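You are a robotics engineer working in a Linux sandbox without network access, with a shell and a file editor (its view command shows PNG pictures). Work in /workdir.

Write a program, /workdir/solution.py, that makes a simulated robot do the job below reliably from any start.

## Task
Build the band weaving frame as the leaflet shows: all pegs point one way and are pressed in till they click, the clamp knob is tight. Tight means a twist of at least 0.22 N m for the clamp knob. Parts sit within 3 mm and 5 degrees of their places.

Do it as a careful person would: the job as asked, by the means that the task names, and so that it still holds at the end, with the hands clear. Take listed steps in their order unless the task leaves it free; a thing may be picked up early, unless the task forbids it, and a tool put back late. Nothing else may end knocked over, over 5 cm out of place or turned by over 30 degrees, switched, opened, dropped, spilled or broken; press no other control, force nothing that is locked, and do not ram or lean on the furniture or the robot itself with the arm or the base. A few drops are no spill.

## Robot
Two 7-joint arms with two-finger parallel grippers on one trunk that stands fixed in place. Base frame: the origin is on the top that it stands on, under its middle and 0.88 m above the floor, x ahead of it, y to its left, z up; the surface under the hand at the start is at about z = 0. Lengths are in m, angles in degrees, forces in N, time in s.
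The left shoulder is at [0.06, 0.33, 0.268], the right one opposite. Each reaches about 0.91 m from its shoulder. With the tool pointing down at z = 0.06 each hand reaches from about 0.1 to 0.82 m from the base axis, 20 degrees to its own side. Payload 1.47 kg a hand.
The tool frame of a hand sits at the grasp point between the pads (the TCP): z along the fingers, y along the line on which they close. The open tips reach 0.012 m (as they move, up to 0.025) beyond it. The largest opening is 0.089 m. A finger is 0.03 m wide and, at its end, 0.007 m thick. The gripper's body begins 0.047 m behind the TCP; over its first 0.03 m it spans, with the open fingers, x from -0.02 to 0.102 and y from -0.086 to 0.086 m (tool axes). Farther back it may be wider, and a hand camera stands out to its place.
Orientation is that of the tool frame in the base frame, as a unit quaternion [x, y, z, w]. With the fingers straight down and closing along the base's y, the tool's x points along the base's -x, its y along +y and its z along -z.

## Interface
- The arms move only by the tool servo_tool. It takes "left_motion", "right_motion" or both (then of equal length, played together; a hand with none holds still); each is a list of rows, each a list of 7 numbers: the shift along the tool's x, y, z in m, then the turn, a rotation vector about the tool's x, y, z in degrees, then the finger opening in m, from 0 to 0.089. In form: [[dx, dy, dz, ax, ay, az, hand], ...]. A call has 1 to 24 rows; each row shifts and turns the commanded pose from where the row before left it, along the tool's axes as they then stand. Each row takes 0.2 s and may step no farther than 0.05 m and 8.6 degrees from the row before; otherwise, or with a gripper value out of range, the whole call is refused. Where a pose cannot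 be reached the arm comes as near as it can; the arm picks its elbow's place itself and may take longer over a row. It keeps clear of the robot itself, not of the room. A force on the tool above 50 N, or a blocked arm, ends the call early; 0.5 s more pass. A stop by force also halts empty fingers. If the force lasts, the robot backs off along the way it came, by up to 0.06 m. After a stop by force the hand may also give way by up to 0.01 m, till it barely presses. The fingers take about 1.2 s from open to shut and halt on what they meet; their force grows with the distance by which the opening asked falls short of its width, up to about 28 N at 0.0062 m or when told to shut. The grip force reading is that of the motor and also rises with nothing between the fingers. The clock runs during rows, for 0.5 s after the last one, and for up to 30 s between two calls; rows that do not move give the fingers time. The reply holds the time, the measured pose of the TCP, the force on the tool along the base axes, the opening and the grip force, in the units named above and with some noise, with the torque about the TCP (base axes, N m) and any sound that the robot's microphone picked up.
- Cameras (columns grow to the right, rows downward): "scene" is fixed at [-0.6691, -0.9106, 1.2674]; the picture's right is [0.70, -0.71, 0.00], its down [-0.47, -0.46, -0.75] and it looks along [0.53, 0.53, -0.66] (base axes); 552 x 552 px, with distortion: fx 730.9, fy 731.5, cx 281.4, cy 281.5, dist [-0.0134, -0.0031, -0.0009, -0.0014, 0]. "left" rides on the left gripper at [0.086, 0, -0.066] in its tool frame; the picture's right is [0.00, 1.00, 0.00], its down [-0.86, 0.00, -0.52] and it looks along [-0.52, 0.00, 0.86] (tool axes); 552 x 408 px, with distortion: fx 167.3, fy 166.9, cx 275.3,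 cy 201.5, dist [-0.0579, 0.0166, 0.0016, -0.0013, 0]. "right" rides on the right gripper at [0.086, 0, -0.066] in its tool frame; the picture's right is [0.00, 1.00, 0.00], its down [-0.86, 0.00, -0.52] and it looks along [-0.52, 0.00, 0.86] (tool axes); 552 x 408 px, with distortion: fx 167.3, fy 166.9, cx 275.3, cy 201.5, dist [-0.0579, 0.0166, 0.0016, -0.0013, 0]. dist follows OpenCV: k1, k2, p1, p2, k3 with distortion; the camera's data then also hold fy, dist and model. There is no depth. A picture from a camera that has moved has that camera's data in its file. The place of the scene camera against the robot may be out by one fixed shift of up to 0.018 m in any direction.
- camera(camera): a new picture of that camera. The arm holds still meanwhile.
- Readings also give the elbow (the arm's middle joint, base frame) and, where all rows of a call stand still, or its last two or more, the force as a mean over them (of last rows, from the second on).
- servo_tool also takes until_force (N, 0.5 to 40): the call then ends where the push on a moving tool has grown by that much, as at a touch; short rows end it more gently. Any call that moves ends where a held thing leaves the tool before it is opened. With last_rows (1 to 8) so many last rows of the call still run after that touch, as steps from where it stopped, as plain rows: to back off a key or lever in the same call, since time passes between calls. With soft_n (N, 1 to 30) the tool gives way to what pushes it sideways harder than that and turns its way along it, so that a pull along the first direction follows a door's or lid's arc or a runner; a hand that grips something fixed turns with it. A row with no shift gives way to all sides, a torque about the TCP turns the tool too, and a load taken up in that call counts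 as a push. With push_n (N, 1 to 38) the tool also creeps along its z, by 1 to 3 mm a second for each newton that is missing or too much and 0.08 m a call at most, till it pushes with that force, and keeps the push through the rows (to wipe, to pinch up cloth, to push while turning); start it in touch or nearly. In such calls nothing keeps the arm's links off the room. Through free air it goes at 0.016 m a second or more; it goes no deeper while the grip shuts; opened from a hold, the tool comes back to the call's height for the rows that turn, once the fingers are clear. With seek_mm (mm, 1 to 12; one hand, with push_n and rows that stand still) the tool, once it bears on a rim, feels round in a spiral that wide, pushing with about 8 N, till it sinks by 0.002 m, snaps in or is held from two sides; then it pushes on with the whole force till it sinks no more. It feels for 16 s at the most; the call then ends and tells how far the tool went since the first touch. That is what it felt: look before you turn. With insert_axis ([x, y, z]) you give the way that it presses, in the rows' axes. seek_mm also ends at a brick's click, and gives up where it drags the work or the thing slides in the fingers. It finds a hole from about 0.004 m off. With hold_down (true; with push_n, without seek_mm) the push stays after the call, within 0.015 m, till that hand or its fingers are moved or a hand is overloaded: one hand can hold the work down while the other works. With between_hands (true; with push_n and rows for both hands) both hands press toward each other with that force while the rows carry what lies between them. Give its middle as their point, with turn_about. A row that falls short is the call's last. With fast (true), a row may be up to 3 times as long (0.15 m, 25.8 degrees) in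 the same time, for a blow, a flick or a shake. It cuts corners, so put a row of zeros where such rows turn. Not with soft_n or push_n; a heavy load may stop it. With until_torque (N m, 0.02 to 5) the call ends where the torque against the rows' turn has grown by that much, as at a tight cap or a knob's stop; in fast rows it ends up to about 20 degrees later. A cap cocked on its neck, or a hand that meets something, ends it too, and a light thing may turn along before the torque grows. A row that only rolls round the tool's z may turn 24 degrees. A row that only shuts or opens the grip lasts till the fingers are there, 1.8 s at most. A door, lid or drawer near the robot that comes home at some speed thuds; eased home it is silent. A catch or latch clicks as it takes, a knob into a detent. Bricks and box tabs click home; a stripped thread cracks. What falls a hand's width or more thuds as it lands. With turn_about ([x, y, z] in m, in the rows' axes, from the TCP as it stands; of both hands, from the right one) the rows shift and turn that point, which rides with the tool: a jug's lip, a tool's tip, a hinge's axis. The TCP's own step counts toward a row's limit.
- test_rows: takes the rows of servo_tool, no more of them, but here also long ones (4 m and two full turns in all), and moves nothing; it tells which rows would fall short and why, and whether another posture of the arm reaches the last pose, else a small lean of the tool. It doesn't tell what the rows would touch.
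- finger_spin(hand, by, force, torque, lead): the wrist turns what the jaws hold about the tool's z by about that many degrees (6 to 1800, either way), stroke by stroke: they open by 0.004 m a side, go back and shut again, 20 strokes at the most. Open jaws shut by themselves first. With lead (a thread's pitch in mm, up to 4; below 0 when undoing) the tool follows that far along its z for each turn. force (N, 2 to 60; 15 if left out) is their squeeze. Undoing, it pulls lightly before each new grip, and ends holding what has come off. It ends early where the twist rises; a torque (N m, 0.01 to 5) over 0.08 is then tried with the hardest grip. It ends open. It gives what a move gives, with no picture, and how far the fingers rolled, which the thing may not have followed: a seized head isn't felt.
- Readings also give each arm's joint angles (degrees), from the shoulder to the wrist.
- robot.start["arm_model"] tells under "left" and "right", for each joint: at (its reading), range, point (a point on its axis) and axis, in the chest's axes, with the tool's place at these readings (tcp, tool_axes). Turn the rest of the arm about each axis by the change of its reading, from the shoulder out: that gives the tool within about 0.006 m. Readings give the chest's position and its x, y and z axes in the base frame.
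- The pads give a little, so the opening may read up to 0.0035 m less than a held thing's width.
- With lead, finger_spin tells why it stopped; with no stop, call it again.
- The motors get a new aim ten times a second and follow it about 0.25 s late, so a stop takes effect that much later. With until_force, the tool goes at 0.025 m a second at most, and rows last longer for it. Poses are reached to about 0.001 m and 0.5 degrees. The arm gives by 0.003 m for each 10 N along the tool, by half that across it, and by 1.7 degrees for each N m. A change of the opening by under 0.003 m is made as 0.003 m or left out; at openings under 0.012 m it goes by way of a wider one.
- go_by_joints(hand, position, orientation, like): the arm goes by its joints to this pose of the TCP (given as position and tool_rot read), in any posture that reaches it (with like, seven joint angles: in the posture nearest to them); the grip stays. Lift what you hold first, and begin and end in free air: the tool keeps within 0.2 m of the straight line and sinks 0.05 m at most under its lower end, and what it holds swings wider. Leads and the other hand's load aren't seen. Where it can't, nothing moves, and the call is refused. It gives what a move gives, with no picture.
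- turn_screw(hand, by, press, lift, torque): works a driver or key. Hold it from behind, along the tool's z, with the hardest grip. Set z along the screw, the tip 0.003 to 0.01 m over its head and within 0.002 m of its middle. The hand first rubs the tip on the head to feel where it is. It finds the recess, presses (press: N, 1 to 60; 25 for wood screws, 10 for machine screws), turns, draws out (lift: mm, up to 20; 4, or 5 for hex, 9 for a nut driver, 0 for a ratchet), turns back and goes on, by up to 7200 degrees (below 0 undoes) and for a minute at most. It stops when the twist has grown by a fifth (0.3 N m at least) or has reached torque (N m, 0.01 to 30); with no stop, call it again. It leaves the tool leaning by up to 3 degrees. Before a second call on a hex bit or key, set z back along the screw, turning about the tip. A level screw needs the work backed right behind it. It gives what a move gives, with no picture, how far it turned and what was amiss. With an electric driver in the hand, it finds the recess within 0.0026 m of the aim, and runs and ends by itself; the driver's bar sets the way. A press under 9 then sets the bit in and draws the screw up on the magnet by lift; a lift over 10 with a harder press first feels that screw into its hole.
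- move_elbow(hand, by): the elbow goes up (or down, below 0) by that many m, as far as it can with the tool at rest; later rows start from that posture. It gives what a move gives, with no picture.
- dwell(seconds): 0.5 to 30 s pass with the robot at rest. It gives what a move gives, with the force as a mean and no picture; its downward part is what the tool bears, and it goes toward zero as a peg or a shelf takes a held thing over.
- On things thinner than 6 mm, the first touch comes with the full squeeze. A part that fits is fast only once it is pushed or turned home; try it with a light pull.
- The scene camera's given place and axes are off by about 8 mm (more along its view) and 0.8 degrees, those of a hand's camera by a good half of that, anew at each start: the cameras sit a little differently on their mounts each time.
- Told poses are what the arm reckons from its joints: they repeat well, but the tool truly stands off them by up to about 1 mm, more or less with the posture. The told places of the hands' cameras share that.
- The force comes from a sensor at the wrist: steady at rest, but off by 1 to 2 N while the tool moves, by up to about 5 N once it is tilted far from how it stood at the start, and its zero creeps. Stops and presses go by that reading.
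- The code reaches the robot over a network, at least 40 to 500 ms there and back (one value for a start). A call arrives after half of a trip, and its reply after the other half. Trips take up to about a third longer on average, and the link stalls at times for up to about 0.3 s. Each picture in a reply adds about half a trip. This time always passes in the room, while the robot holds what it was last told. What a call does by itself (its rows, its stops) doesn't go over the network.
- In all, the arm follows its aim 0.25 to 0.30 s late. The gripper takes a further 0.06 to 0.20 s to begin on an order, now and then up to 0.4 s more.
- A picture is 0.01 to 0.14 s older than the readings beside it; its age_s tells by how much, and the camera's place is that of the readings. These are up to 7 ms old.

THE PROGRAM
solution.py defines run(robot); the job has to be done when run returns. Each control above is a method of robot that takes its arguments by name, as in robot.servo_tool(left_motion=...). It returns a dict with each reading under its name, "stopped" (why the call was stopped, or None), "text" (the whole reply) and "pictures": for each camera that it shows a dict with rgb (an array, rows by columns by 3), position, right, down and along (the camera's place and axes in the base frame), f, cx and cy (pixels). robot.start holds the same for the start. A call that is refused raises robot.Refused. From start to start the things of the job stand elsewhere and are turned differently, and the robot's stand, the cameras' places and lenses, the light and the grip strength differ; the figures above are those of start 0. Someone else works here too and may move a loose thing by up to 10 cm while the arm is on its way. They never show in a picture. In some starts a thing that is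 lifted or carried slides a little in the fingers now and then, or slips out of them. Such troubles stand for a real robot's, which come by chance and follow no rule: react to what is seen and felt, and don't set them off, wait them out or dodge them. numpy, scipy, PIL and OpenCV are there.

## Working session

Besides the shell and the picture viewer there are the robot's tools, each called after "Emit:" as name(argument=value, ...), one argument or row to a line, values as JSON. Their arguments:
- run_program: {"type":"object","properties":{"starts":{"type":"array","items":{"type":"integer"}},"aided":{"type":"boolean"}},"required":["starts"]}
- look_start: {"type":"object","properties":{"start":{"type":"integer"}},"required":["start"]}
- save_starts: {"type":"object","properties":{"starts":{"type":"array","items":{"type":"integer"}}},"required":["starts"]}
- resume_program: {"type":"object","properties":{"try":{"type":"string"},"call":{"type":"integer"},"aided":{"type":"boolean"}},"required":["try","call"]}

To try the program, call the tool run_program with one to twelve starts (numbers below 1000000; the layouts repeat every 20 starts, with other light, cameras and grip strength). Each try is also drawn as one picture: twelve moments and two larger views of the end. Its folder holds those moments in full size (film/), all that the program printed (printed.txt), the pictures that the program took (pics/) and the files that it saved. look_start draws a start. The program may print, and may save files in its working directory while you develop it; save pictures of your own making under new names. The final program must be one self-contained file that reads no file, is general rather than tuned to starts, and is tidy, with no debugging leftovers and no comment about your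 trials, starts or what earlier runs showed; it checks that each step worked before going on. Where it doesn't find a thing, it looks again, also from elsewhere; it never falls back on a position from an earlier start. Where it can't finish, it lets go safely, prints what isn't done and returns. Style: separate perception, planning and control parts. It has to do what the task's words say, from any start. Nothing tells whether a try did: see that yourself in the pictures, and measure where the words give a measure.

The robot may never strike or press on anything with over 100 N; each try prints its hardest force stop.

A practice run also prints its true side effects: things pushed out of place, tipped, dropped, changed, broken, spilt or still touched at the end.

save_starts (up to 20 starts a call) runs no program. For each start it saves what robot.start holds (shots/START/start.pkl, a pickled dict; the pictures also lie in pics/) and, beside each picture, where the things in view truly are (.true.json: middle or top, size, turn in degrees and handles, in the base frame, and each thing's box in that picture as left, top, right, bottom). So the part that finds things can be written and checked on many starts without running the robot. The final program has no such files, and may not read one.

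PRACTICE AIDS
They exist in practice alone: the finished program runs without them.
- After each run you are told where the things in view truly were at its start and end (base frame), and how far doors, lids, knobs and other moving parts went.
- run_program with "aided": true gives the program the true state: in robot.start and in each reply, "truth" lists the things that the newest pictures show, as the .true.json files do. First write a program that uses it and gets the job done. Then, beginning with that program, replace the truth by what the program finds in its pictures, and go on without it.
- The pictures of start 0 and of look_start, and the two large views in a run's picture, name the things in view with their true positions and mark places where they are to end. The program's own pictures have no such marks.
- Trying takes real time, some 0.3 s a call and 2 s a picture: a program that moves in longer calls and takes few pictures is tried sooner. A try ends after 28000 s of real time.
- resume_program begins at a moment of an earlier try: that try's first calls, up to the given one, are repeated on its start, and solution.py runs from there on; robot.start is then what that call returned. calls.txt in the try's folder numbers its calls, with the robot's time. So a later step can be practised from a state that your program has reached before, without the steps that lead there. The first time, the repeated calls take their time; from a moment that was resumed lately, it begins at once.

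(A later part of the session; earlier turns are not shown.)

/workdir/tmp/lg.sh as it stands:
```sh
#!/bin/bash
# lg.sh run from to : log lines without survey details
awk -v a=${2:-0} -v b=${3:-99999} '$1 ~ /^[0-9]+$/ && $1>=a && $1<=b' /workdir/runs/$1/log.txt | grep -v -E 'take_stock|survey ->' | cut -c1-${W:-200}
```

Emit:
run_program(
  starts=[1,4,17,9],
  aided=true,
)

```text
start 1: the program ran to its end; ended at 709 s after 441 calls; force stops 0; side effects: inkle short peg1 is still touched; picture: runs/029_start1/film.png
truly, at the start (base frame, m): weaving frame base middle [0.28, -0.025, 0.053], turned 82.0 degrees; short frame post middle [0.208, -0.236, 0.01], turned -83.0 degrees; tall frame post middle [0.275, -0.324, 0.01], turned -81.0 degrees; tension block middle [0.314, 0.216, 0.031], turned -89.0 degrees; brass washer middle [0.2, 0.274, 0.019], turned -89.0 degrees; warp peg middle [0.209, 0.425, 0.024], turned -89.0 degrees; dark heddle peg middle [0.209, 0.379, 0.024], turned -89.0 degrees; warp peg middle [0.21, 0.333, 0.024], turned -89.0 degrees; warp peg middle [0.329, 0.427, 0.024], turned -89.0 degrees; warp peg middle [0.329, 0.381, 0.024], turned -89.0 degrees; warp peg middle [0.33, 0.335, 0.024], turned -89.0 degrees; warp peg middle [0.331, 0.289, 0.024], turned -89.0 degrees; clamp knob middle [0.201, 0.204, 0.018], turned -89.0 degrees; weaving frame leaflet middle [0.53, 0.045, 0.133], turned -90.0 degrees; stapler arm middle [0.252, 0.497, 0.041], turned to -0.0 degrees (shut 0.0, open 9.0); mount board card middle [0.45, 0.42, 0.002], turned -90.0 degrees
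truly, at the end (base frame, m): weaving frame base middle [0.299, -0.021, 0.053], turned 95.0 degrees; short frame post middle [0.259, -0.045, 0.119], turned 95.0 degrees; tall frame post middle [0.247, 0.09, 0.137], turned 95.0 degrees; tension block middle [0.313, 0.217, 0.031], turned -89.0 degrees; brass washer middle [0.199, 0.276, 0.019], turned -89.0 degrees; warp peg middle [0.209, 0.427, 0.024], turned -89.0 degrees; dark heddle peg middle [0.333, -0.038, 0.138], turned 95.0 degrees; warp peg middle [0.21, 0.335, 0.024], turned -89.0 degrees; warp peg middle [0.329, 0.428, 0.024], turned -89.0 degrees; warp peg middle [0.329, 0.382, 0.024], turned -89.0 degrees; warp peg middle [0.33, 0.336, 0.024], turned -89.0 degrees; clamp knob middle [0.2, 0.206, 0.018], turned -89.0 degrees; weaving frame leaflet middle [0.53, 0.045, 0.133], turned -90.0 degrees; rolled tape measure middle [0.39, -0.25, 0.009], turned 90.0 degrees; button blank middle [0.566, -0.203, 0.009], turned 90.0 degrees; button blank middle [0.567, -0.25, 0.009], turned 90.0 degrees
truly, parts that move: stapler arm turns from 0 (shut) to 9 (open) degrees: -0 at the start, -0 to -0 on the way, -0 at the end; gummed tape dispenser lever turns from 0 (shut) to 65 (open) degrees: -0 at the start, -0 to -0 on the way, -0 at the end; kitchen scale tare button slides from 0 (shut) to 2 (open) mm: -0 at the start, -0 to -0 on the way, -0 at the end
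peg 2 of the short post: the right arm finds no clear way
peg 2 of the short post: the dark peg does not go into its place
clearing the left hand: the right arm finds no clear way
clearing the right hand: the right arm finds no clear way
Not done: peg 2 of the short post, peg 3 of the short post, peg 1 of the tall post, peg 2 of the tall post, peg 3 of the tall post, peg 4 of the tall post, the tension block, the washer, the clamp knob, tightening the knob.
calls 441 real 1095s cpu 119s

start 4: the program ran to its end; ended at 909 s after 563 calls; force stops 0; side effects: none; picture: runs/029_start4/film.png
truly, at the start (base frame, m): weaving frame base middle [0.249, 0.06, 0.053], turned 124.0 degrees; short frame post middle [0.199, -0.16, 0.01], turned 95.0 degrees; tall frame post middle [0.249, -0.233, 0.01], turned -96.0 degrees; tension block middle [0.314, 0.309, 0.031], turned -86.0 degrees; brass washer middle [0.197, 0.362, 0.019], turned -86.0 degrees; warp peg middle [0.199, 0.513, 0.024], turned -86.0 degrees; dark heddle peg middle [0.202, 0.467, 0.024], turned -86.0 degrees; warp peg middle [0.205, 0.421, 0.024], turned -86.0 degrees; warp peg middle [0.318, 0.521, 0.024], turned -86.0 degrees; warp peg middle [0.321, 0.475, 0.024], turned -86.0 degrees; warp peg middle [0.324, 0.429, 0.024], turned -86.0 degrees; warp peg middle [0.327, 0.383, 0.024], turned -86.0 degrees; clamp knob middle [0.202, 0.292, 0.018], turned -86.0 degrees; gummed tape dispenser lever middle [0.155, 0.872, 0.186], turned to -0.0 degrees (shut 0.0, open 65.0); weaving frame leaflet middle [0.53, 0.145, 0.133], turned -90.0 degrees; rubber stamp middle [0.12, 0.71, 0.039], turned -90.0 degrees
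truly, at the end (base frame, m): weaving frame base middle [0.308, 0.07, 0.053], turned 99.0 degrees; short frame post middle [0.27, 0.043, 0.119], turned 99.0 degrees; tall frame post middle [0.247, 0.176, 0.137], turned 99.0 degrees; tension block middle [0.314, 0.31, 0.031], turned -86.0 degrees; brass washer middle [0.197, 0.362, 0.019], turned -86.0 degrees; dark heddle peg middle [0.202, 0.467, 0.024], turned -86.0 degrees; warp peg middle [0.205, 0.422, 0.024], turned -86.0 degrees; warp peg middle [0.317, 0.52, 0.024], turned -86.0 degrees; warp peg middle [0.321, 0.475, 0.024], turned -86.0 degrees; warp peg middle [0.324, 0.429, 0.024], turned -86.0 degrees; warp peg middle [0.327, 0.383, 0.024], turned -86.0 degrees; clamp knob middle [0.202, 0.292, 0.018], turned -86.0 degrees; bag sealer arm middle [0.11, -0.784, 0.141], turned to 20.0 degrees (shut 20.0, open 0.0); bag sealer plug middle [0.393, -0.57, 0.085], turned -90.0 degrees; rubber stamp middle [0.12, 0.71, 0.039], turned -90.0 degrees; bag sealer cord middle [0.257, -0.704, 0.007]
truly, parts that move: gummed tape dispenser lever turns from 0 (shut) to 65 (open) degrees: -0 at the start, -0 to -0 on the way, -0 at the end; stapler arm turns from 0 (shut) to 9 (open) degrees: -0 at the start, -0 to -0 on the way, -0 at the end; kitchen scale tare button slides from 0 (shut) to 2 (open) mm: -0 at the start, -0 to -0 on the way, -0 at the end; bag sealer arm turns from 20 (shut) to 0 (open) degrees: 20 at the start, 20 to 20 on the way, 20 at the end
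peg 1 of the short post: the warp peg does not go into its place
peg 1 of the short post: the warp peg does not go into its place
Not done: peg 1 of the short post, peg 2 of the short post, peg 3 of the short post, peg 1 of the tall post, peg 2 of the tall post, peg 3 of the tall post, peg 4 of the tall post, the tension block, the washer, the clamp knob, tightening the knob.
calls 563 real 1443s cpu 91s

start 17: the program ran to its end; ended at 1317 s after 681 calls; force stops 0; side effects: inkle tall is still touched; picture: runs/029_start17/film.png
truly, at the start (base frame, m): weaving frame base middle [0.244, -0.068, 0.053], turned 0.0 degrees; short frame post middle [0.187, -0.215, 0.01], turned -82.0 degrees; tall frame post middle [0.27, -0.325, 0.01], turned -82.0 degrees; tension block middle [0.316, 0.124, 0.018], turned 38.0 degrees; brass washer middle [0.21, 0.27, 0.019], turned -90.0 degrees; warp peg middle [0.221, 0.421, 0.024], turned -90.0 degrees; dark heddle peg middle [0.221, 0.375, 0.024], turned -90.0 degrees; warp peg middle [0.221, 0.329, 0.024], turned -90.0 degrees; warp peg middle [0.341, 0.421, 0.024], turned -90.0 degrees; warp peg middle [0.341, 0.375, 0.024], turned -90.0 degrees; warp peg middle [0.341, 0.329, 0.024], turned -90.0 degrees; warp peg middle [0.341, 0.283, 0.024], turned -90.0 degrees; clamp knob middle [0.21, 0.2, 0.018], turned -90.0 degrees; weaving frame leaflet middle [0.53, 0.045, 0.133], turned -90.0 degrees; stapler arm middle [0.23, 0.49, 0.041], turned to -0.0 degrees (shut 0.0, open 9.0); mount board card middle [0.45, 0.42, 0.002], turned -90.0 degrees
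truly, at the end (base frame, m): weaving frame base middle [0.292, -0.063, 0.053], turned 117.0 degrees; short frame post middle [0.265, -0.099, 0.119], turned 117.0 degrees; tall frame post middle [0.203, 0.021, 0.137], turned 117.0 degrees; tension block middle [0.316, 0.124, 0.018], turned 38.0 degrees; brass washer middle [0.21, 0.27, 0.019], turned -90.0 degrees; warp peg middle [0.221, 0.421, 0.024], turned -90.0 degrees; dark heddle peg middle [0.304, -0.08, 0.136], turned 117.0 degrees; warp peg middle [0.221, 0.329, 0.024], turned -90.0 degrees; warp peg middle [0.341, 0.421, 0.024], turned -90.0 degrees; warp peg middle [0.283, 0.062, 0.029], turned 113.0 degrees; warp peg middle [0.303, -0.08, 0.086], turned 117.0 degrees; warp peg middle [0.304, -0.079, 0.186], turned 117.0 degrees; clamp knob middle [0.21, 0.2, 0.018], turned -90.0 degrees; weaving frame leaflet middle [0.53, 0.045, 0.133], turned -90.0 degrees; weaving frame board middle [0.28, 0.305, 0.013], turned -90.0 degrees; rolled tape measure middle [0.39, -0.25, 0.009], turned 90.0 degrees
truly, parts that move: stapler arm turns from 0 (shut) to 9 (open) degrees: -0 at the start, -0 to -0 on the way, -0 at the end; kitchen scale tare button slides from 0 (shut) to 2 (open) mm: -0 at the start, -0 to -0 on the way, -0 at the end; gummed tape dispenser lever turns from 0 (shut) to 65 (open) degrees: -0 at the start, -0 to -0 on the way, -0 at the end; mailing carton front flap turns from 0 (shut) to 170 (open) degrees: 100 at the start, 100 to 100 on the way, 100 at the end; card embosser crank turns from 0 (shut) to 360 (open) degrees: 0 at the start, 0 to 0 on the way, 0 at the end; mailing carton left flap turns from 0 (shut) to 170 (open) degrees: 110 at the start, 110 to 110 on the way, 110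 at the end; bag sealer arm turns from 20 (shut) to 0 (open) degrees: 20 at the start, 20 to 20 on the way, 20 at the end
peg 2 of the short post: the right arm finds no clear way
peg 1 of the tall post: the left arm finds no clear way
peg 1 of the tall post: the peg has not clicked
clearing the left hand: the left arm finds no clear way
clearing the right hand: the right arm finds no clear way
Not done: peg 1 of the tall post, peg 2 of the tall post, peg 3 of the tall post, peg 4 of the tall post, the tension block, the washer, the clamp knob, tightening the knob.
calls 681 real 2101s cpu 196s

start 9: the program ran to its end; ended at 1160 s after 578 calls; force stops 0; side effects: none; picture: runs/029_start9/film.png
truly, at the start (base frame, m): weaving frame base middle [0.263, -0.127, 0.053], turned -103.0 degrees; short frame post middle [0.254, -0.342, 0.01], turned -88.0 degrees; tall frame post middle [0.254, -0.426, 0.01], turned -80.0 degrees; tension block middle [0.323, 0.11, 0.031], turned -90.0 degrees; brass washer middle [0.21, 0.17, 0.019], turned -90.0 degrees; warp peg middle [0.221, 0.321, 0.024], turned -90.0 degrees; dark heddle peg middle [0.221, 0.275, 0.024], turned -90.0 degrees; warp peg middle [0.221, 0.229, 0.024], turned -90.0 degrees; warp peg middle [0.341, 0.321, 0.024], turned -90.0 degrees; warp peg middle [0.341, 0.275, 0.024], turned -90.0 degrees; warp peg middle [0.341, 0.229, 0.024], turned -90.0 degrees; warp peg middle [0.341, 0.183, 0.024], turned -90.0 degrees; clamp knob middle [0.21, 0.1, 0.018], turned -90.0 degrees; weaving frame leaflet middle [0.53, -0.055, 0.133], turned -90.0 degrees; mount board card middle [0.45, 0.32, 0.002], turned -90.0 degrees; paste pot middle [0.51, 0.2, 0.015], turned -90.0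 degrees
truly, at the end (base frame, m): weaving frame base middle [0.301, -0.13, 0.053], turned 96.0 degrees; short frame post middle [0.261, -0.154, 0.119], turned 96.0 degrees; tall frame post middle [0.248, -0.02, 0.137], turned 96.0 degrees; tension block middle [0.323, 0.11, 0.031], turned -90.0 degrees; brass washer middle [0.21, 0.17, 0.019], turned -90.0 degrees; warp peg middle [0.221, 0.321, 0.024], turned -90.0 degrees; dark heddle peg middle [0.221, 0.275, 0.024], turned -90.0 degrees; warp peg middle [0.221, 0.229, 0.024], turned -90.0 degrees; warp peg middle [0.338, 0.321, 0.024], turned -90.0 degrees; warp peg middle [0.341, 0.275, 0.024], turned -90.0 degrees; warp peg middle [0.341, 0.229, 0.024], turned -90.0 degrees; warp peg middle [0.341, 0.183, 0.024], turned -90.0 degrees; clamp knob middle [0.21, 0.1, 0.018], turned -90.0 degrees; kitchen scale tare button middle [0.214, -0.625, 0.019], slid to -0.0 (shut 0.0, open 0.002); rubber stamp middle [0.12, 0.51, 0.039], turned -90.0 degrees; bag sealer plug middle [0.393, -0.77, 0.085], turned -90.0 degrees
truly, parts that move: card embosser crank turns from 0 (shut) to 360 (open) degrees: 0 at the start, 0 to 0 on the way, 0 at the end; stapler arm turns from 0 (shut) to 9 (open) degrees: -0 at the start, -0 to -0 on the way, -0 at the end; mailing carton left flap turns from 0 (shut) to 170 (open) degrees: 110 at the start, 110 to 110 on the way, 110 at the end; mailing carton front flap turns from 0 (shut) to 170 (open) degrees: 100 at the start, 100 to 100 on the way, 100 at the end; gummed tape dispenser lever turns from 0 (shut) to 65 (open) degrees: -0 at the start, -0 to -0 on the way, -0 at the end; kitchen scale tare button slides from 0 (shut) to 2 (open) mm: -0 at the start, -0 to -0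 on the way, -0 at the end
peg 1 of the short post: the warp peg does not go into its place
peg 1 of the short post: the warp peg does not go into its place
Not done: peg 1 of the short post, peg 2 of the short post, peg 3 of the short post, peg 1 of the tall post, peg 2 of the tall post, peg 3 of the tall post, peg 4 of the tall post, the tension block, the washer, the clamp knob, tightening the knob.
calls 578 real 1783s cpu 86s
```

```bash
cd /workdir/tmp; W=190 ./lg.sh 029_start1 100 441 | grep -v -E '^ *[0-9]+ +[0-9]+ +feel' | head -150
```

```text
 104    182 onward -> left c1.23 at[258 -25  63] z[-0.0, -0.0, -1.0] q[ 60   5   0 142   0  33 -24] [0.0s]
 106    183    views ['41/41'] side mount 
 106    183 sight -> base err[-0.1  1.  -0.3] yaw 95.0/95.0 tilt 0 ev41/41,0.79 slid[0.8 0.  0.1] [-0.4  0.  -0. ] [0.2s]
 107    185 slide_in 
 109    189 slide_in -> out -0.0 F[ 0.4  0.8 -4.8] [0.0s]
 112    193 === STEP the short post
 112    193 first_pick -> g12 left c0.31 at[ 219 -235   30] z[-0.42, -0.05, -0.91] q[66 42  0 91 28 58 56]  [1.1s]
 116    199 confirm True short post err[ 0.4  1.  -0.3] yaw -83.2/-83.0 tilt 0 ev80/80,0.97
 121    210 onward -> left c1.01 at[281 -42 130] z[-0.9, -0.08, -0.42] q[  38   37    0   96   39  102 -150] [0.0s]
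 126    218 side_views -> 30 right c2.24 at[ 223 -132  223] z[-0.38, 0.66, -0.64] q[ 11 -38  -2 160  45  83  54] [2.0s]
 131    225    views ['69/75', '22/25'] side mount [-0.3  0.4 -0.6]
 131    225 sight -> short post err[ 0.4 -0.6  0.2] yaw 95.0/95.0 tilt 90 ev22/25,0.53 slid[ 0.3 -0.6 -0.4] [ 0.  -0.   0.1] | base err[ 0.1  0.4 -0.1] yaw 94.9/95.0 tilt 0 ev71/72,0.87 [0.6
 132    226 slide_in 
 134    232 slide_in -> out 0.2 F[-0.1  1.   4. ] [0.0s]
 138    240 in_place -> True short post err[-0.1 -0.3  0.4] yaw 94.7/95.0 tilt 90 ev68/72,0.96 [0.3s]
 138    240 === STEP the tall post
 138    240 first_pick -> g6 right c0.10 at[ 320 -317   31] z[-0.48, -0.08, -0.87] q[  4   7   1 146  -3  56  -2]  [1.1s]
 145    252 confirm True tall post err[ 0.2 -0.6  0.3] yaw -80.9/-81.0 tilt 0 ev90/90,0.98
 150    263 onward -> right c0.02 at[270  92 182] z[-0.87, -0.07, -0.48] q[  45   39    0   82   37  109 -144] [0.0s]
 154    269 side_views -> 25 left c2.42 at[179 205 172] z[-0.38, -0.66, -0.64] q[ -7 -44  -4 170  34  90  40] [1.9s]
 159    276    views ['81/84', '15/19'] side mount [-0.6  0.1 -0.1]
 159    276 sight -> tall post err[-0.2  0.6 -1. ] yaw 94.4/95.0 tilt 90 ev15/19,0.81 slid[-0.7  0.4  0.2] [-0.1  0.   0.1] | base err[-0.7 -0.1 -0.4] yaw 95.1/95.0 tilt 0 ev108/111,0.94 [0.
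 160    278 slide_in 
 164    285 slide_in -> out -0.7 F[ 1.5 -2.6  2.9] [0.0s]
 167    290 in_place -> True tall post err[ 0.  -0.3 -0.8] yaw 95.0/95.0 tilt 90 ev79/82,0.83 [0.3s]
 167    290 === STEP peg 1 of the short post
 167    290 first_pick -> g4 right c0.26 at[321 289  39] z[0.21, 0.0, -0.98] q[  71   49   -2   77  -13   50 -102]  [5.3s]
 174    304 confirm True warp peg err[-0.2  0.5  1.2] yaw -89.3/-89.0 tilt 90 ev47/50,0.95
 179    316 onward -> right c0.00 at[315 -40 100] z[-0.21, -0.02, -0.98] q[ 44   2   0 136  10  51  33] [0.9s]
 182    322 side_views -> 14 left c2.16 at[258 123 209] z[0.0, -0.77, -0.64] q[  8 -55   5 173  61  66  72] [1.5s]
 187    328    views ['24/32', '50/52'] side mount [-0.2 -0.2 -0.2]
 187    328 sight -> warp peg err[-0.6 -0.5  0.5] yaw 95.1/95.0 tilt 90 ev50/52,0.70 slid[-1.1 -0.4 -0.9] [-0.  -1.  -0.1] | short post err[-1.  -0.5  0.3] yaw 95.0/95.0 tilt 90 ev63/63,0.94
 188    330 set_against 25 left c0.71 at[226 -54 100] z[0.41, 0.29, -0.87] q[ 79  11   0 128 -32  59 -45]
 196    346 slide_in 
 207    360   MOVED short frame post [-2. -1.  0.] to [258. -45. 119.] yaw 95.0 95.0 tilt 89
 210    364 slide_in -> out 4.4 F[ 0.7 -0.3 -0.1] [0.1s]
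 210    364 squeeze 
 211    365   [317.  -39.6 102.9] F[ 0.8 -0.3 -0.1] | [225.1 -54.4  99.5] F[-0.7  0.1  0.3]
 212    366   [317.  -39.7 103. ] F[ 3.1 -0.5 -0.7] | [225.1 -54.4  99.5] F[-0.8  0.1  0.3]
 213    368   [316.9 -39.9 103.2] F[ 4.7  1.  -2. ] | [225.  -54.5  99.5] F[-1.   0.1  0.3]
 214    369   [316.7 -39.8 103.1] F[ 5.5 -0.6 -0.4] | [225.  -54.5  99.5] F[-1.2  0.1  0.3]
 215    370   MOVED tall frame post [-3. -1.  0.] to [246.  89. 137.] yaw 95.0 95.0 tilt 89
 215    370   [315.5 -40.  103.6] F[ 6.9 -0.2 -0.6] | [224.5 -54.5  99.5] F[-2.7  0.3  0.4]
 216    371   [314.8 -40.3 103.6] F[ 8.   0.6 -1.1] | [224.5 -54.6  99.5] F[-4.1  0.8  0.7]
 217    372   [314.  -40.3 103.7] F[ 9.2  0.5 -1.3] | [224.5 -54.6  99.5] F[-5.2  0.1  0.5]
 218    373   MOVED short frame post [-3.  0.  0.] to [255. -45. 119.] yaw 95.0 95.0 tilt 88
 218    373   [313.5 -40.4 103.8] F[ 9.7  0.6 -1.5] | [224.2 -54.6  99.6] F[-5.6  0.2  0.5]
 219    375   [312.4 -40.4 103.7] F[10.6 -0.3 -0.3] | [224.9 -54.6  99.5] F[-6.4  0.6  0.7]
 220    376   ['heard: snap']
 220    376   [311.2 -40.7 103.7] F[10.6 -0.1 -2.1] | [225.5 -54.3  99.5] F[-6.8  0.7  0.8]
 221    377   MOVED short frame post [3. 0. 0.] to [258. -45. 119.] yaw 95.0 95.0 tilt 89
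 221    377   [311.7 -40.4 103.1] F[ 6.5  1.3 -1.3] | [225.3 -54.3  99.5] F[-2.8 -0.8 -0.2]
 222    378   [311.9 -40.1 102.8] F[3.7 0.1 0.4] | [225.4 -54.2  99.4] F[-2.7 -0.8 -0.3]
 223    379   [312.4 -40.1 102.5] F[ 1.5 -0.2  1.8] | [225.3 -54.2  99.4] F[-1.2 -0.1  0.3]
 223    379 squeeze -> True F[ 1.5 -0.2  1.8] [-1.2 -0.1  0.3] [0.1s]
 227    386 in_place -> True warp peg err[-1.8  0.1  0.7] yaw 95.0/95.0 tilt 90 ev34/39,0.90 [0.3s]
 227    386 === STEP peg 2 of the short post
 227    386 first_pick -> g18 left c1.76 at[210 386  42] z[0.01, -0.41, -0.91] q[-59 -30  22 177  37  54 -68]  [3.3s]
 227    386 TROUBLE the right arm finds no clear way
 227    386 survey 
 283    488 === STEP peg 2 of the short post
 283    488 first_pick -> g9 left c1.94 at[205 378  37] z[0.0, -0.0, -1.0] q[ -57   -8   33  163 -169  -24  147]  [2.9s]
 290    502 confirm True dark peg err[1.4 0.4 2. ] yaw -88.9/-89.0 tilt 90 ev58/61,0.98
 293    509 MOVED brass washer [-1.  2.  0.] to [199. 276.  19.] yaw -89.0 -89.0 tilt 0
 293    509 MOVED clamp knob [-1.  2.  0.] to [200. 206.  18.] yaw -89.0 -89.0 tilt 0
 295    513 onward -> left c0.00 at[309 -41 148] z[0.0, 0.0, -1.0] q[  56    2    0  129    0   49 -119] [1.0s]
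 301    525 side_views -> 32 right c1.60 at[ 299 -143  236] z[0.0, 0.77, -0.64] q[ 11 -45  -5 164  53  65  72] [1.9s]
 306    532    views ['30/34', '46/51'] side mount [-0.1 -0.2  0.1]
 306    532 sight -> dark peg err[-0.2  0.1  0.3] yaw 95.3/95.0 tilt 90 ev46/51,0.98 slid[ 1.4 -0.2 -1.4] [ 0.   0.5 -0.1] | short post err[0.3 0.5 0.7] yaw 95.0/95.0 tilt 90 ev80/84,0.78 [0
 310    536    views ['0/0', '49/53'] side mount [-0.3  0.1 -0.5]
 310    536 sight -> dark peg err[-0.2  0.5 -0.6] yaw 95.3/95.0 tilt 90 ev49/53,0.88 slid[ 1.4 -0.1 -1.7] [ 0.   1.9 -0.1] | short post err[0.2 0.6 0.8] yaw 95.0/95.0 tilt 90 ev77/84,0.79 [0
 311    537 set_against 4 right c1.13 at[223 -36 143] z[0.55, -0.79, -0.26] q[  88   29    0  114  -37  105 -112]
 320    557 slide_in 
 330    570   MOVED tall frame post [2. 1. 0.] to [248.  90. 137.] yaw 95.0 95.0 tilt 90
 367    616   MOVED tall frame post [-2. -1.  0.] to [246.  89. 137.] yaw 95.0 95.0 tilt 90
 369    619   MOVED tall frame post [2. 1. 0.] to [248.  90. 137.] yaw 95.0 95.0 tilt 90
 441    709 TROUBLE the dark peg does not go into its place
 441    709 onward -> left c0.00 at[327 289  38] z[-0.03, -0.0, -1.0] q[  8 -12   1 168   2  27   8] [0.1s]
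```

```bash
cd /workdir/tmp; W=150 ./lg.sh 029_start1 188 210;  W=150 ./lg.sh 029_start1 311 441 | head -50; for r in 4 9; do echo == $r;  W=190 ./lg.sh 029_start$r 150 700 | awk '/STEP peg 1/{f=1} f' | head -42; done
```

```text
 188    330 set_against 25 left c0.71 at[226 -54 100] z[0.41, 0.29, -0.87] q[ 79  11   0 128 -32  59 -45]
 196    346   feel -> left left[ 0.1  0.1 -0.1] F[-0.2  0.   0.4] [0.0s]
 196    346 slide_in 
 204    356   feel -> right left[-6.1 -0.6 -0.3] F[ 0.7 -2.2  2. ] [0.0s]
 207    360   MOVED short frame post [-2. -1.  0.] to [258. -45. 119.] yaw 95.0 95.0 tilt 89
 210    364   feel -> right left[-3.4  0.1 -1. ] F[ 0.7 -0.3 -0.1] [0.0s]
 210    364 slide_in -> out 4.4 F[ 0.7 -0.3 -0.1] [0.1s]
 210    364 squeeze 
 311    537 set_against 4 right c1.13 at[223 -36 143] z[0.55, -0.79, -0.26] q[  88   29    0  114  -37  105 -112]
 320    557   feel -> right left[-0.9 -0.8 -0.3] F[ 2.  -0.5 -0.9] [0.0s]
 320    557 slide_in 
 325    563   feel -> left left[-7.8 -0.8 -0.7] F[1.1 0.2 0.8] [0.0s]
 330    570   MOVED tall frame post [2. 1. 0.] to [248.  90. 137.] yaw 95.0 95.0 tilt 90
 331    571   feel -> left left[-7.  -0.6 -0.6] F[0.9 0.4 2.5] [0.0s]
 337    578   feel -> left left[-7.4 -0.5 -1.2] F[0.8 0.7 0.6] [0.0s]
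 342    585   feel -> left left[-7.  -0.5  0.3] F[1.1 0.2 0. ] [0.0s]
 349    594   feel -> left left[-7.  -0.4 -0.6] F[1.  0.9 2.1] [0.0s]
 357    604   feel -> left left[-7.2 -0.2 -0.6] F[1.  0.2 2.9] [0.0s]
 367    616   MOVED tall frame post [-2. -1.  0.] to [246.  89. 137.] yaw 95.0 95.0 tilt 90
 368    618   feel -> left left[-5.7 -0.8  0.3] F[ 2.8  0.8 -1.7] [0.0s]
 369    619   MOVED tall frame post [2. 1. 0.] to [248.  90. 137.] yaw 95.0 95.0 tilt 90
 372    623   feel -> left left[-10.8  -1.1   0.1] F[ 2.5  1.  -0.1] [0.0s]
 376    628   feel -> left left[-10.6  -1.5  -0.9] F[ 2.8  1.  -0.2] [0.0s]
 383    636   feel -> left left[-7.  -1.1 -0.1] F[1.1 0.8 0.1] [0.0s]
 386    640   feel -> left left[-10.7  -1.   -0.2] F[ 2.7  0.8 -0.6] [0.0s]
 394    650   feel -> left left[-7.  -0.7  0.6] F[ 0.4  0.9 -1.1] [0.0s]
 399    657   feel -> left left[-6.4 -1.1 -1.1] F[2.2 2.6 2.5] [0.0s]
 406    665   feel -> left left[-10.6  -0.4   0.3] F[ 1.5  0.9 -0.1] [0.0s]
 412    672   feel -> left left[-9.3 -1.1  0.3] F[ 2.8  0.8 -1. ] [0.0s]
 415    676   feel -> left left[-10.5  -0.7  -0.5] F[2.7 1.4 0.1] [0.0s]
 419    681   feel -> left left[-10.   -0.6   0. ] F[ 2.8  0.2 -0.9] [0.0s]
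 423    686   feel -> left left[-10.6  -0.5  -0.6] F[2.9 1.1 0.5] [0.0s]
 429    693   feel -> left left[-10.4  -0.5   0.2] F[2.8 1.2 0.5] [0.0s]
 432    697   feel -> left left[-10.2  -1.5  -0.5] F[ 2.8  0.9 -0.3] [0.0s]
 436    702   feel -> left left[-10.   -1.6  -0.1] F[ 2.9  0.5 -0.7] [0.0s]
 439    706   feel -> left left[-10.4  -1.2  -0.1] F[ 2.9  0.6 -0.8] [0.0s]
 441    709 feel -> right left[ 0.2 -0.1  0. ] F[ 2.  -0.8 -1. ] [0.0s]
 441    709 TROUBLE the dark peg does not go into its place
 441    709 onward -> left c0.00 at[327 289  38] z[-0.03, -0.0, -1.0] q[  8 -12   1 168   2  27   8] [0.1s]
== 4
 171    320 === STEP peg 1 of the short post
 171    320 first_pick -> g4 left c0.48 at[308 524  38] z[0.22, -0.19, -0.96] q[-44  -4   1 160  38  28 107]  [5.3s]
 180    344 confirm True warp peg err[ 0.6 -0.5  0.9] yaw -86.3/-86.0 tilt 90 ev48/50,0.95
 182    350 feel -> left left[-0.1 -0.3 -1.1] F[-1.  0.  3.] [0.0s]
 185    356 onward -> left c0.00 at[325  53 101] z[-0.2, -0.03, -0.98] q[ 42   1   1 138  12  50  44] [1.0s]
 188    362 side_views -> 33 right c1.65 at[327 -51 186] z[0.0, 0.77, -0.64] q[ 31 -24  -1 158  74  44  63] [1.5s]
 194    370    views ['31/36', '38/51'] side mount [ 1.1 -0.8 -0.5]
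 194    370 sight -> warp peg err[ 0.3 -0.2  2. ] yaw 100.0/100.0 tilt 90 ev38/51,0.71 slid[-0.3  0.5  1.2] [ 0.   0.6 -0.1] | short post err[-0.3  0.4  1.2] yaw 100.0/100.0 tilt 90 ev56/79,
 195    374 set_against 36 right c0.68 at[236  44 101] z[0.46, -0.17, -0.87] q[ 77   5   0 136 -39  51 -54]
 202    389   feel -> right left[ 0.1 -0.2  0.1] F[ 0.  -0.7  0.4] [0.0s]
 202    389 slide_in 
 211    401   feel -> left left[-8.6 -1.6 -0.4] F[-0.1  0.1 -0.4] [0.0s]
 217    410   feel -> left left[-8.5 -1.8 -0.4] F[-0.1  0.  -0.6] [0.0s]
 225    420   feel -> left left[-8.6 -1.4 -0.5] F[0.3 0.3 1.5] [0.0s]
 230    427   MOVED short frame post [-2.  1.  0.] to [269.  44. 119.] yaw 100.0 100.0 tilt 89
 232    430   feel -> left left[-8.5 -1.7  0.3] F[ 1.2  1.1 -0.7] [0.0s]
 233    431   MOVED short frame post [ 2. -1.  0.] to [271.  43. 119.] yaw 100.0 100.0 tilt 90
 240    440   feel -> left left[-8.9 -2.2  0.1] F[-0.1  1.4  0.8] [0.0s]
 248    451   feel -> left left[-12.6  -2.5  -0.6] F[ 0.2  0.4 -0.1] [0.0s]
 253    458   feel -> left left[-8.3 -2.   0.5] F[ 0.1  0.1 -1. ] [0.0s]
 260    467   feel -> left left[-12.4  -1.9  -0.7] F[0.6 0.3 1.7] [0.0s]
 264    472   MOVED short frame post [-2.  2.  0.] to [269.  45. 119.] yaw 100.0 100.0 tilt 89
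 267    476   feel -> left left[-8.2 -1.1  0. ] F[ 0.4 -1.  -0.6] [0.0s]
 268    477   MOVED short frame post [ 2. -2.  0.] to [271.  43. 119.] yaw 100.0 100.0 tilt 90
 272    483   feel -> left left[-11.5  -2.5  -0.2] F[ 0.   0.7 -0.7] [0.0s]
 281    496   MOVED short frame post [-2.  1.  0.] to [269.  44. 119.] yaw 100.0 100.0 tilt 89
 282    497   feel -> left left[-8.5 -1.2 -0.3] F[ 0.8 -0.3  2.6] [0.0s]
 290    507   feel -> left left[-11.9  -2.4  -0.4] F[ 0.6  0.6 -0.2] [0.0s]
 296    515   feel -> left left[-12.3  -2.    0.3] F[0.2 0.3 0.1] [0.0s]
 301    522   feel -> left left[-12.5  -2.3   0. ] F[ 0.3  0.5 -0.1] [0.0s]
 302    523   MOVED short frame post [ 2. -1.  0.] to [271.  43. 119.] yaw 100.0 100.0 tilt 90
 307    530   feel -> left left[-11.9  -2.5   0. ] F[ 0.3  0.4 -0.4] [0.0s]
 312    536   feel -> left left[-12.5  -2.4   0.3] F[ 0.6  0.2 -0.3] [0.0s]
 317    543   feel -> left left[-12.2  -2.5  -0.4] F[ 0.3  0.4 -0.2] [0.0s]
 322    550   feel -> left left[-12.2  -2.4  -0.2] F[ 0.3  0.2 -0.1] [0.0s]
 329    560   feel -> left left[-9.5 -0.7 -0.2] F[ 0.5 -0.5  2.2] [0.0s]
 335    567   feel -> left left[-11.9  -1.6  -0.3] F[ 0.3  0.5 -0.3] [0.0s]
 341    575   feel -> left left[-12.2  -2.3   0.1] F[0.2 0.2 0.1] [0.0s]
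 346    582   feel -> left left[-12.4  -2.2  -0.2] F[ 0.2  0.3 -0.2] [0.0s]
 348    585 feel -> right left[ 0.4 -0.   0. ] F[ 0.2 -0.7  0.4] [0.0s]
 348    585 TROUBLE the warp peg does not go into its place
 348    585 survey 
== 9
 172    396 === STEP peg 1 of the short post
 172    396 first_pick -> g4 right c0.26 at[331 321  38] z[0.21, 0.0, -0.98] q[  71   58    0   62  -13   57 -102]  [5.9s]
 179    415 confirm True warp peg err[ 0.6 -0.4  0.8] yaw -90.1/-90.0 tilt 90 ev47/50,0.98
 182    424 feel -> right left[-0.6  0.1  0.4] F[ 0.4 -0.3  0.3] [0.0s]
 185    430 onward -> right c0.00 at[ 317 -149  100] z[-0.21, -0.02, -0.98] q[ 31  -9   1 149   7  51  21] [1.0s]
 188    439 side_views -> 14 left c2.03 at[258  13 209] z[0.0, -0.77, -0.64] q[ 56 -36  -7 166  71  28  80] [1.0s]
 195    450    views ['26/32', '51/55'] side mount [ 0.1  0.4 -0.7]
 195    450 sight -> warp peg err[-0.7 -0.5 -0.1] yaw 95.5/96.0 tilt 90 ev51/55,0.72 slid[ 0.1 -0.5 -0.5] [-0.  -0.4  0. ] | short post err[-1.2 -0.1  0.3] yaw 95.6/96.0 tilt 90 ev62/63,0.94
 196    454 set_against 7 left c0.66 at[ 226 -151  100] z[0.45, -0.21, -0.87] q[ 76  11   0 132 -54  28 -82]
 204    474   feel -> left left[-0.2 -0.   0.4] F[-1.  -0.4 -1. ] [0.0s]
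 204    474 slide_in 
 206    477   MOVED short frame post [-2.  1.  0.] to [ 260. -153.  119.] yaw 96.0 96.0 tilt 89
 209    483   feel -> right left[-8.1  0.1 -0.4] F[ 0.2 -0.2 -0.5] [0.0s]
 214    492   feel -> right left[-8.  -0.4 -0.5] F[ 0.4 -0.7  0.3] [0.0s]
 215    494   MOVED short frame post [ 2. -1.  0.] to [ 262. -154.  119.] yaw 96.0 96.0 tilt 90
 219    501   feel -> right left[-12.3  -1.6  -0.3] F[ 0.9 -0.4  2. ] [0.0s]
 225    511   feel -> right left[-11.3  -0.5  -0.3] F[ 0.5 -0.8  0.3] [0.0s]
 231    522   feel -> right left[-8.  -0.9 -0.8] F[ 0.3 -0.4  0.3] [0.0s]
 236    530   feel -> right left[-11.9  -0.6  -0.4] F[ 0.6 -0.9  0.5] [0.0s]
 239    536   MOVED short frame post [-2. -1.  0.] to [ 260. -155.  119.] yaw 96.0 96.0 tilt 89
 241    539   feel -> right left[-8.2 -0.3  0.4] F[ 0.1 -0.3 -0.6] [0.0s]
 242    541   MOVED short frame post [2. 1. 0.] to [ 262. -154.  119.] yaw 96.0 96.0 tilt 90
 251    557   feel -> right left[-7.9 -0.9 -1. ] F[ 0.8 -0.1  3.2] [0.0s]
 259    570   feel -> right left[-12.1  -1.1  -0.2] F[ 0.8 -0.4  0.1] [0.0s]
 263    577   MOVED short frame post [-2. -1.  0.] to [ 260. -155.  119.] yaw 96.0 96.0 tilt 89
 264    578   feel -> right left[-11.2  -1.3   0.2] F[ 0.6 -0.   0.1] [0.0s]
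 265    580   MOVED short frame post [2. 1. 0.] to [ 262. -154.  119.] yaw 96.0 96.0 tilt 90
 269    587   feel -> right left[-12.2  -0.7  -0.2] F[ 1.  -0.2  0.5] [0.0s]
 274    596   feel -> right left[-11.4  -1.1   0.2] F[ 0.3 -0.5 -0.2] [0.0s]
 282    609   feel -> right left[-11.3  -1.4  -0.2] F[ 0.  -0.   0.8] [0.0s]
 287    618   feel -> right left[-12.2  -1.   -0.1] F[ 0.6 -0.4  0.3] [0.0s]
 295    630   feel -> right left[-11.1  -1.1   0.8] F[ 0.7 -0.3 -0.8] [0.0s]
 299    638   MOVED short frame post [-2. -1.  0.] to [ 260. -155.  119.] yaw 96.0 96.0 tilt 89
 300    639   feel -> right left[-11.7  -1.1  -1.3] F[ 0.7 -0.3  2.1] [0.0s]
 306    649   feel -> right left[-11.8  -1.2  -0.1] F[ 0.3 -0.5  0.5] [0.0s]
 311    658   feel -> right left[-8.5 -1.4  0. ] F[-0.4  1.8 -0.6] [0.0s]
 317    668   feel -> right left[-11.7  -1.5  -0.7] F[ 0.3 -0.6  0.6] [0.0s]
 322    677   feel -> right left[-11.7  -1.2   0.2] F[ 0.2 -0.7  0.4] [0.0s]
 327    686   feel -> right left[-12.2  -1.   -0.2] F[ 0.2 -0.8  0.4] [0.0s]
 333    696   feel -> right left[-12.   -1.1  -0.9] F[ 0.3 -0.6  0.3] [0.0s]
 335    700 feel -> left left[-0.1 -0.8  0.2] F[-0.6 -0.5 -1.1] [0.0s]
 335    700 TROUBLE the warp peg does not go into its place
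```

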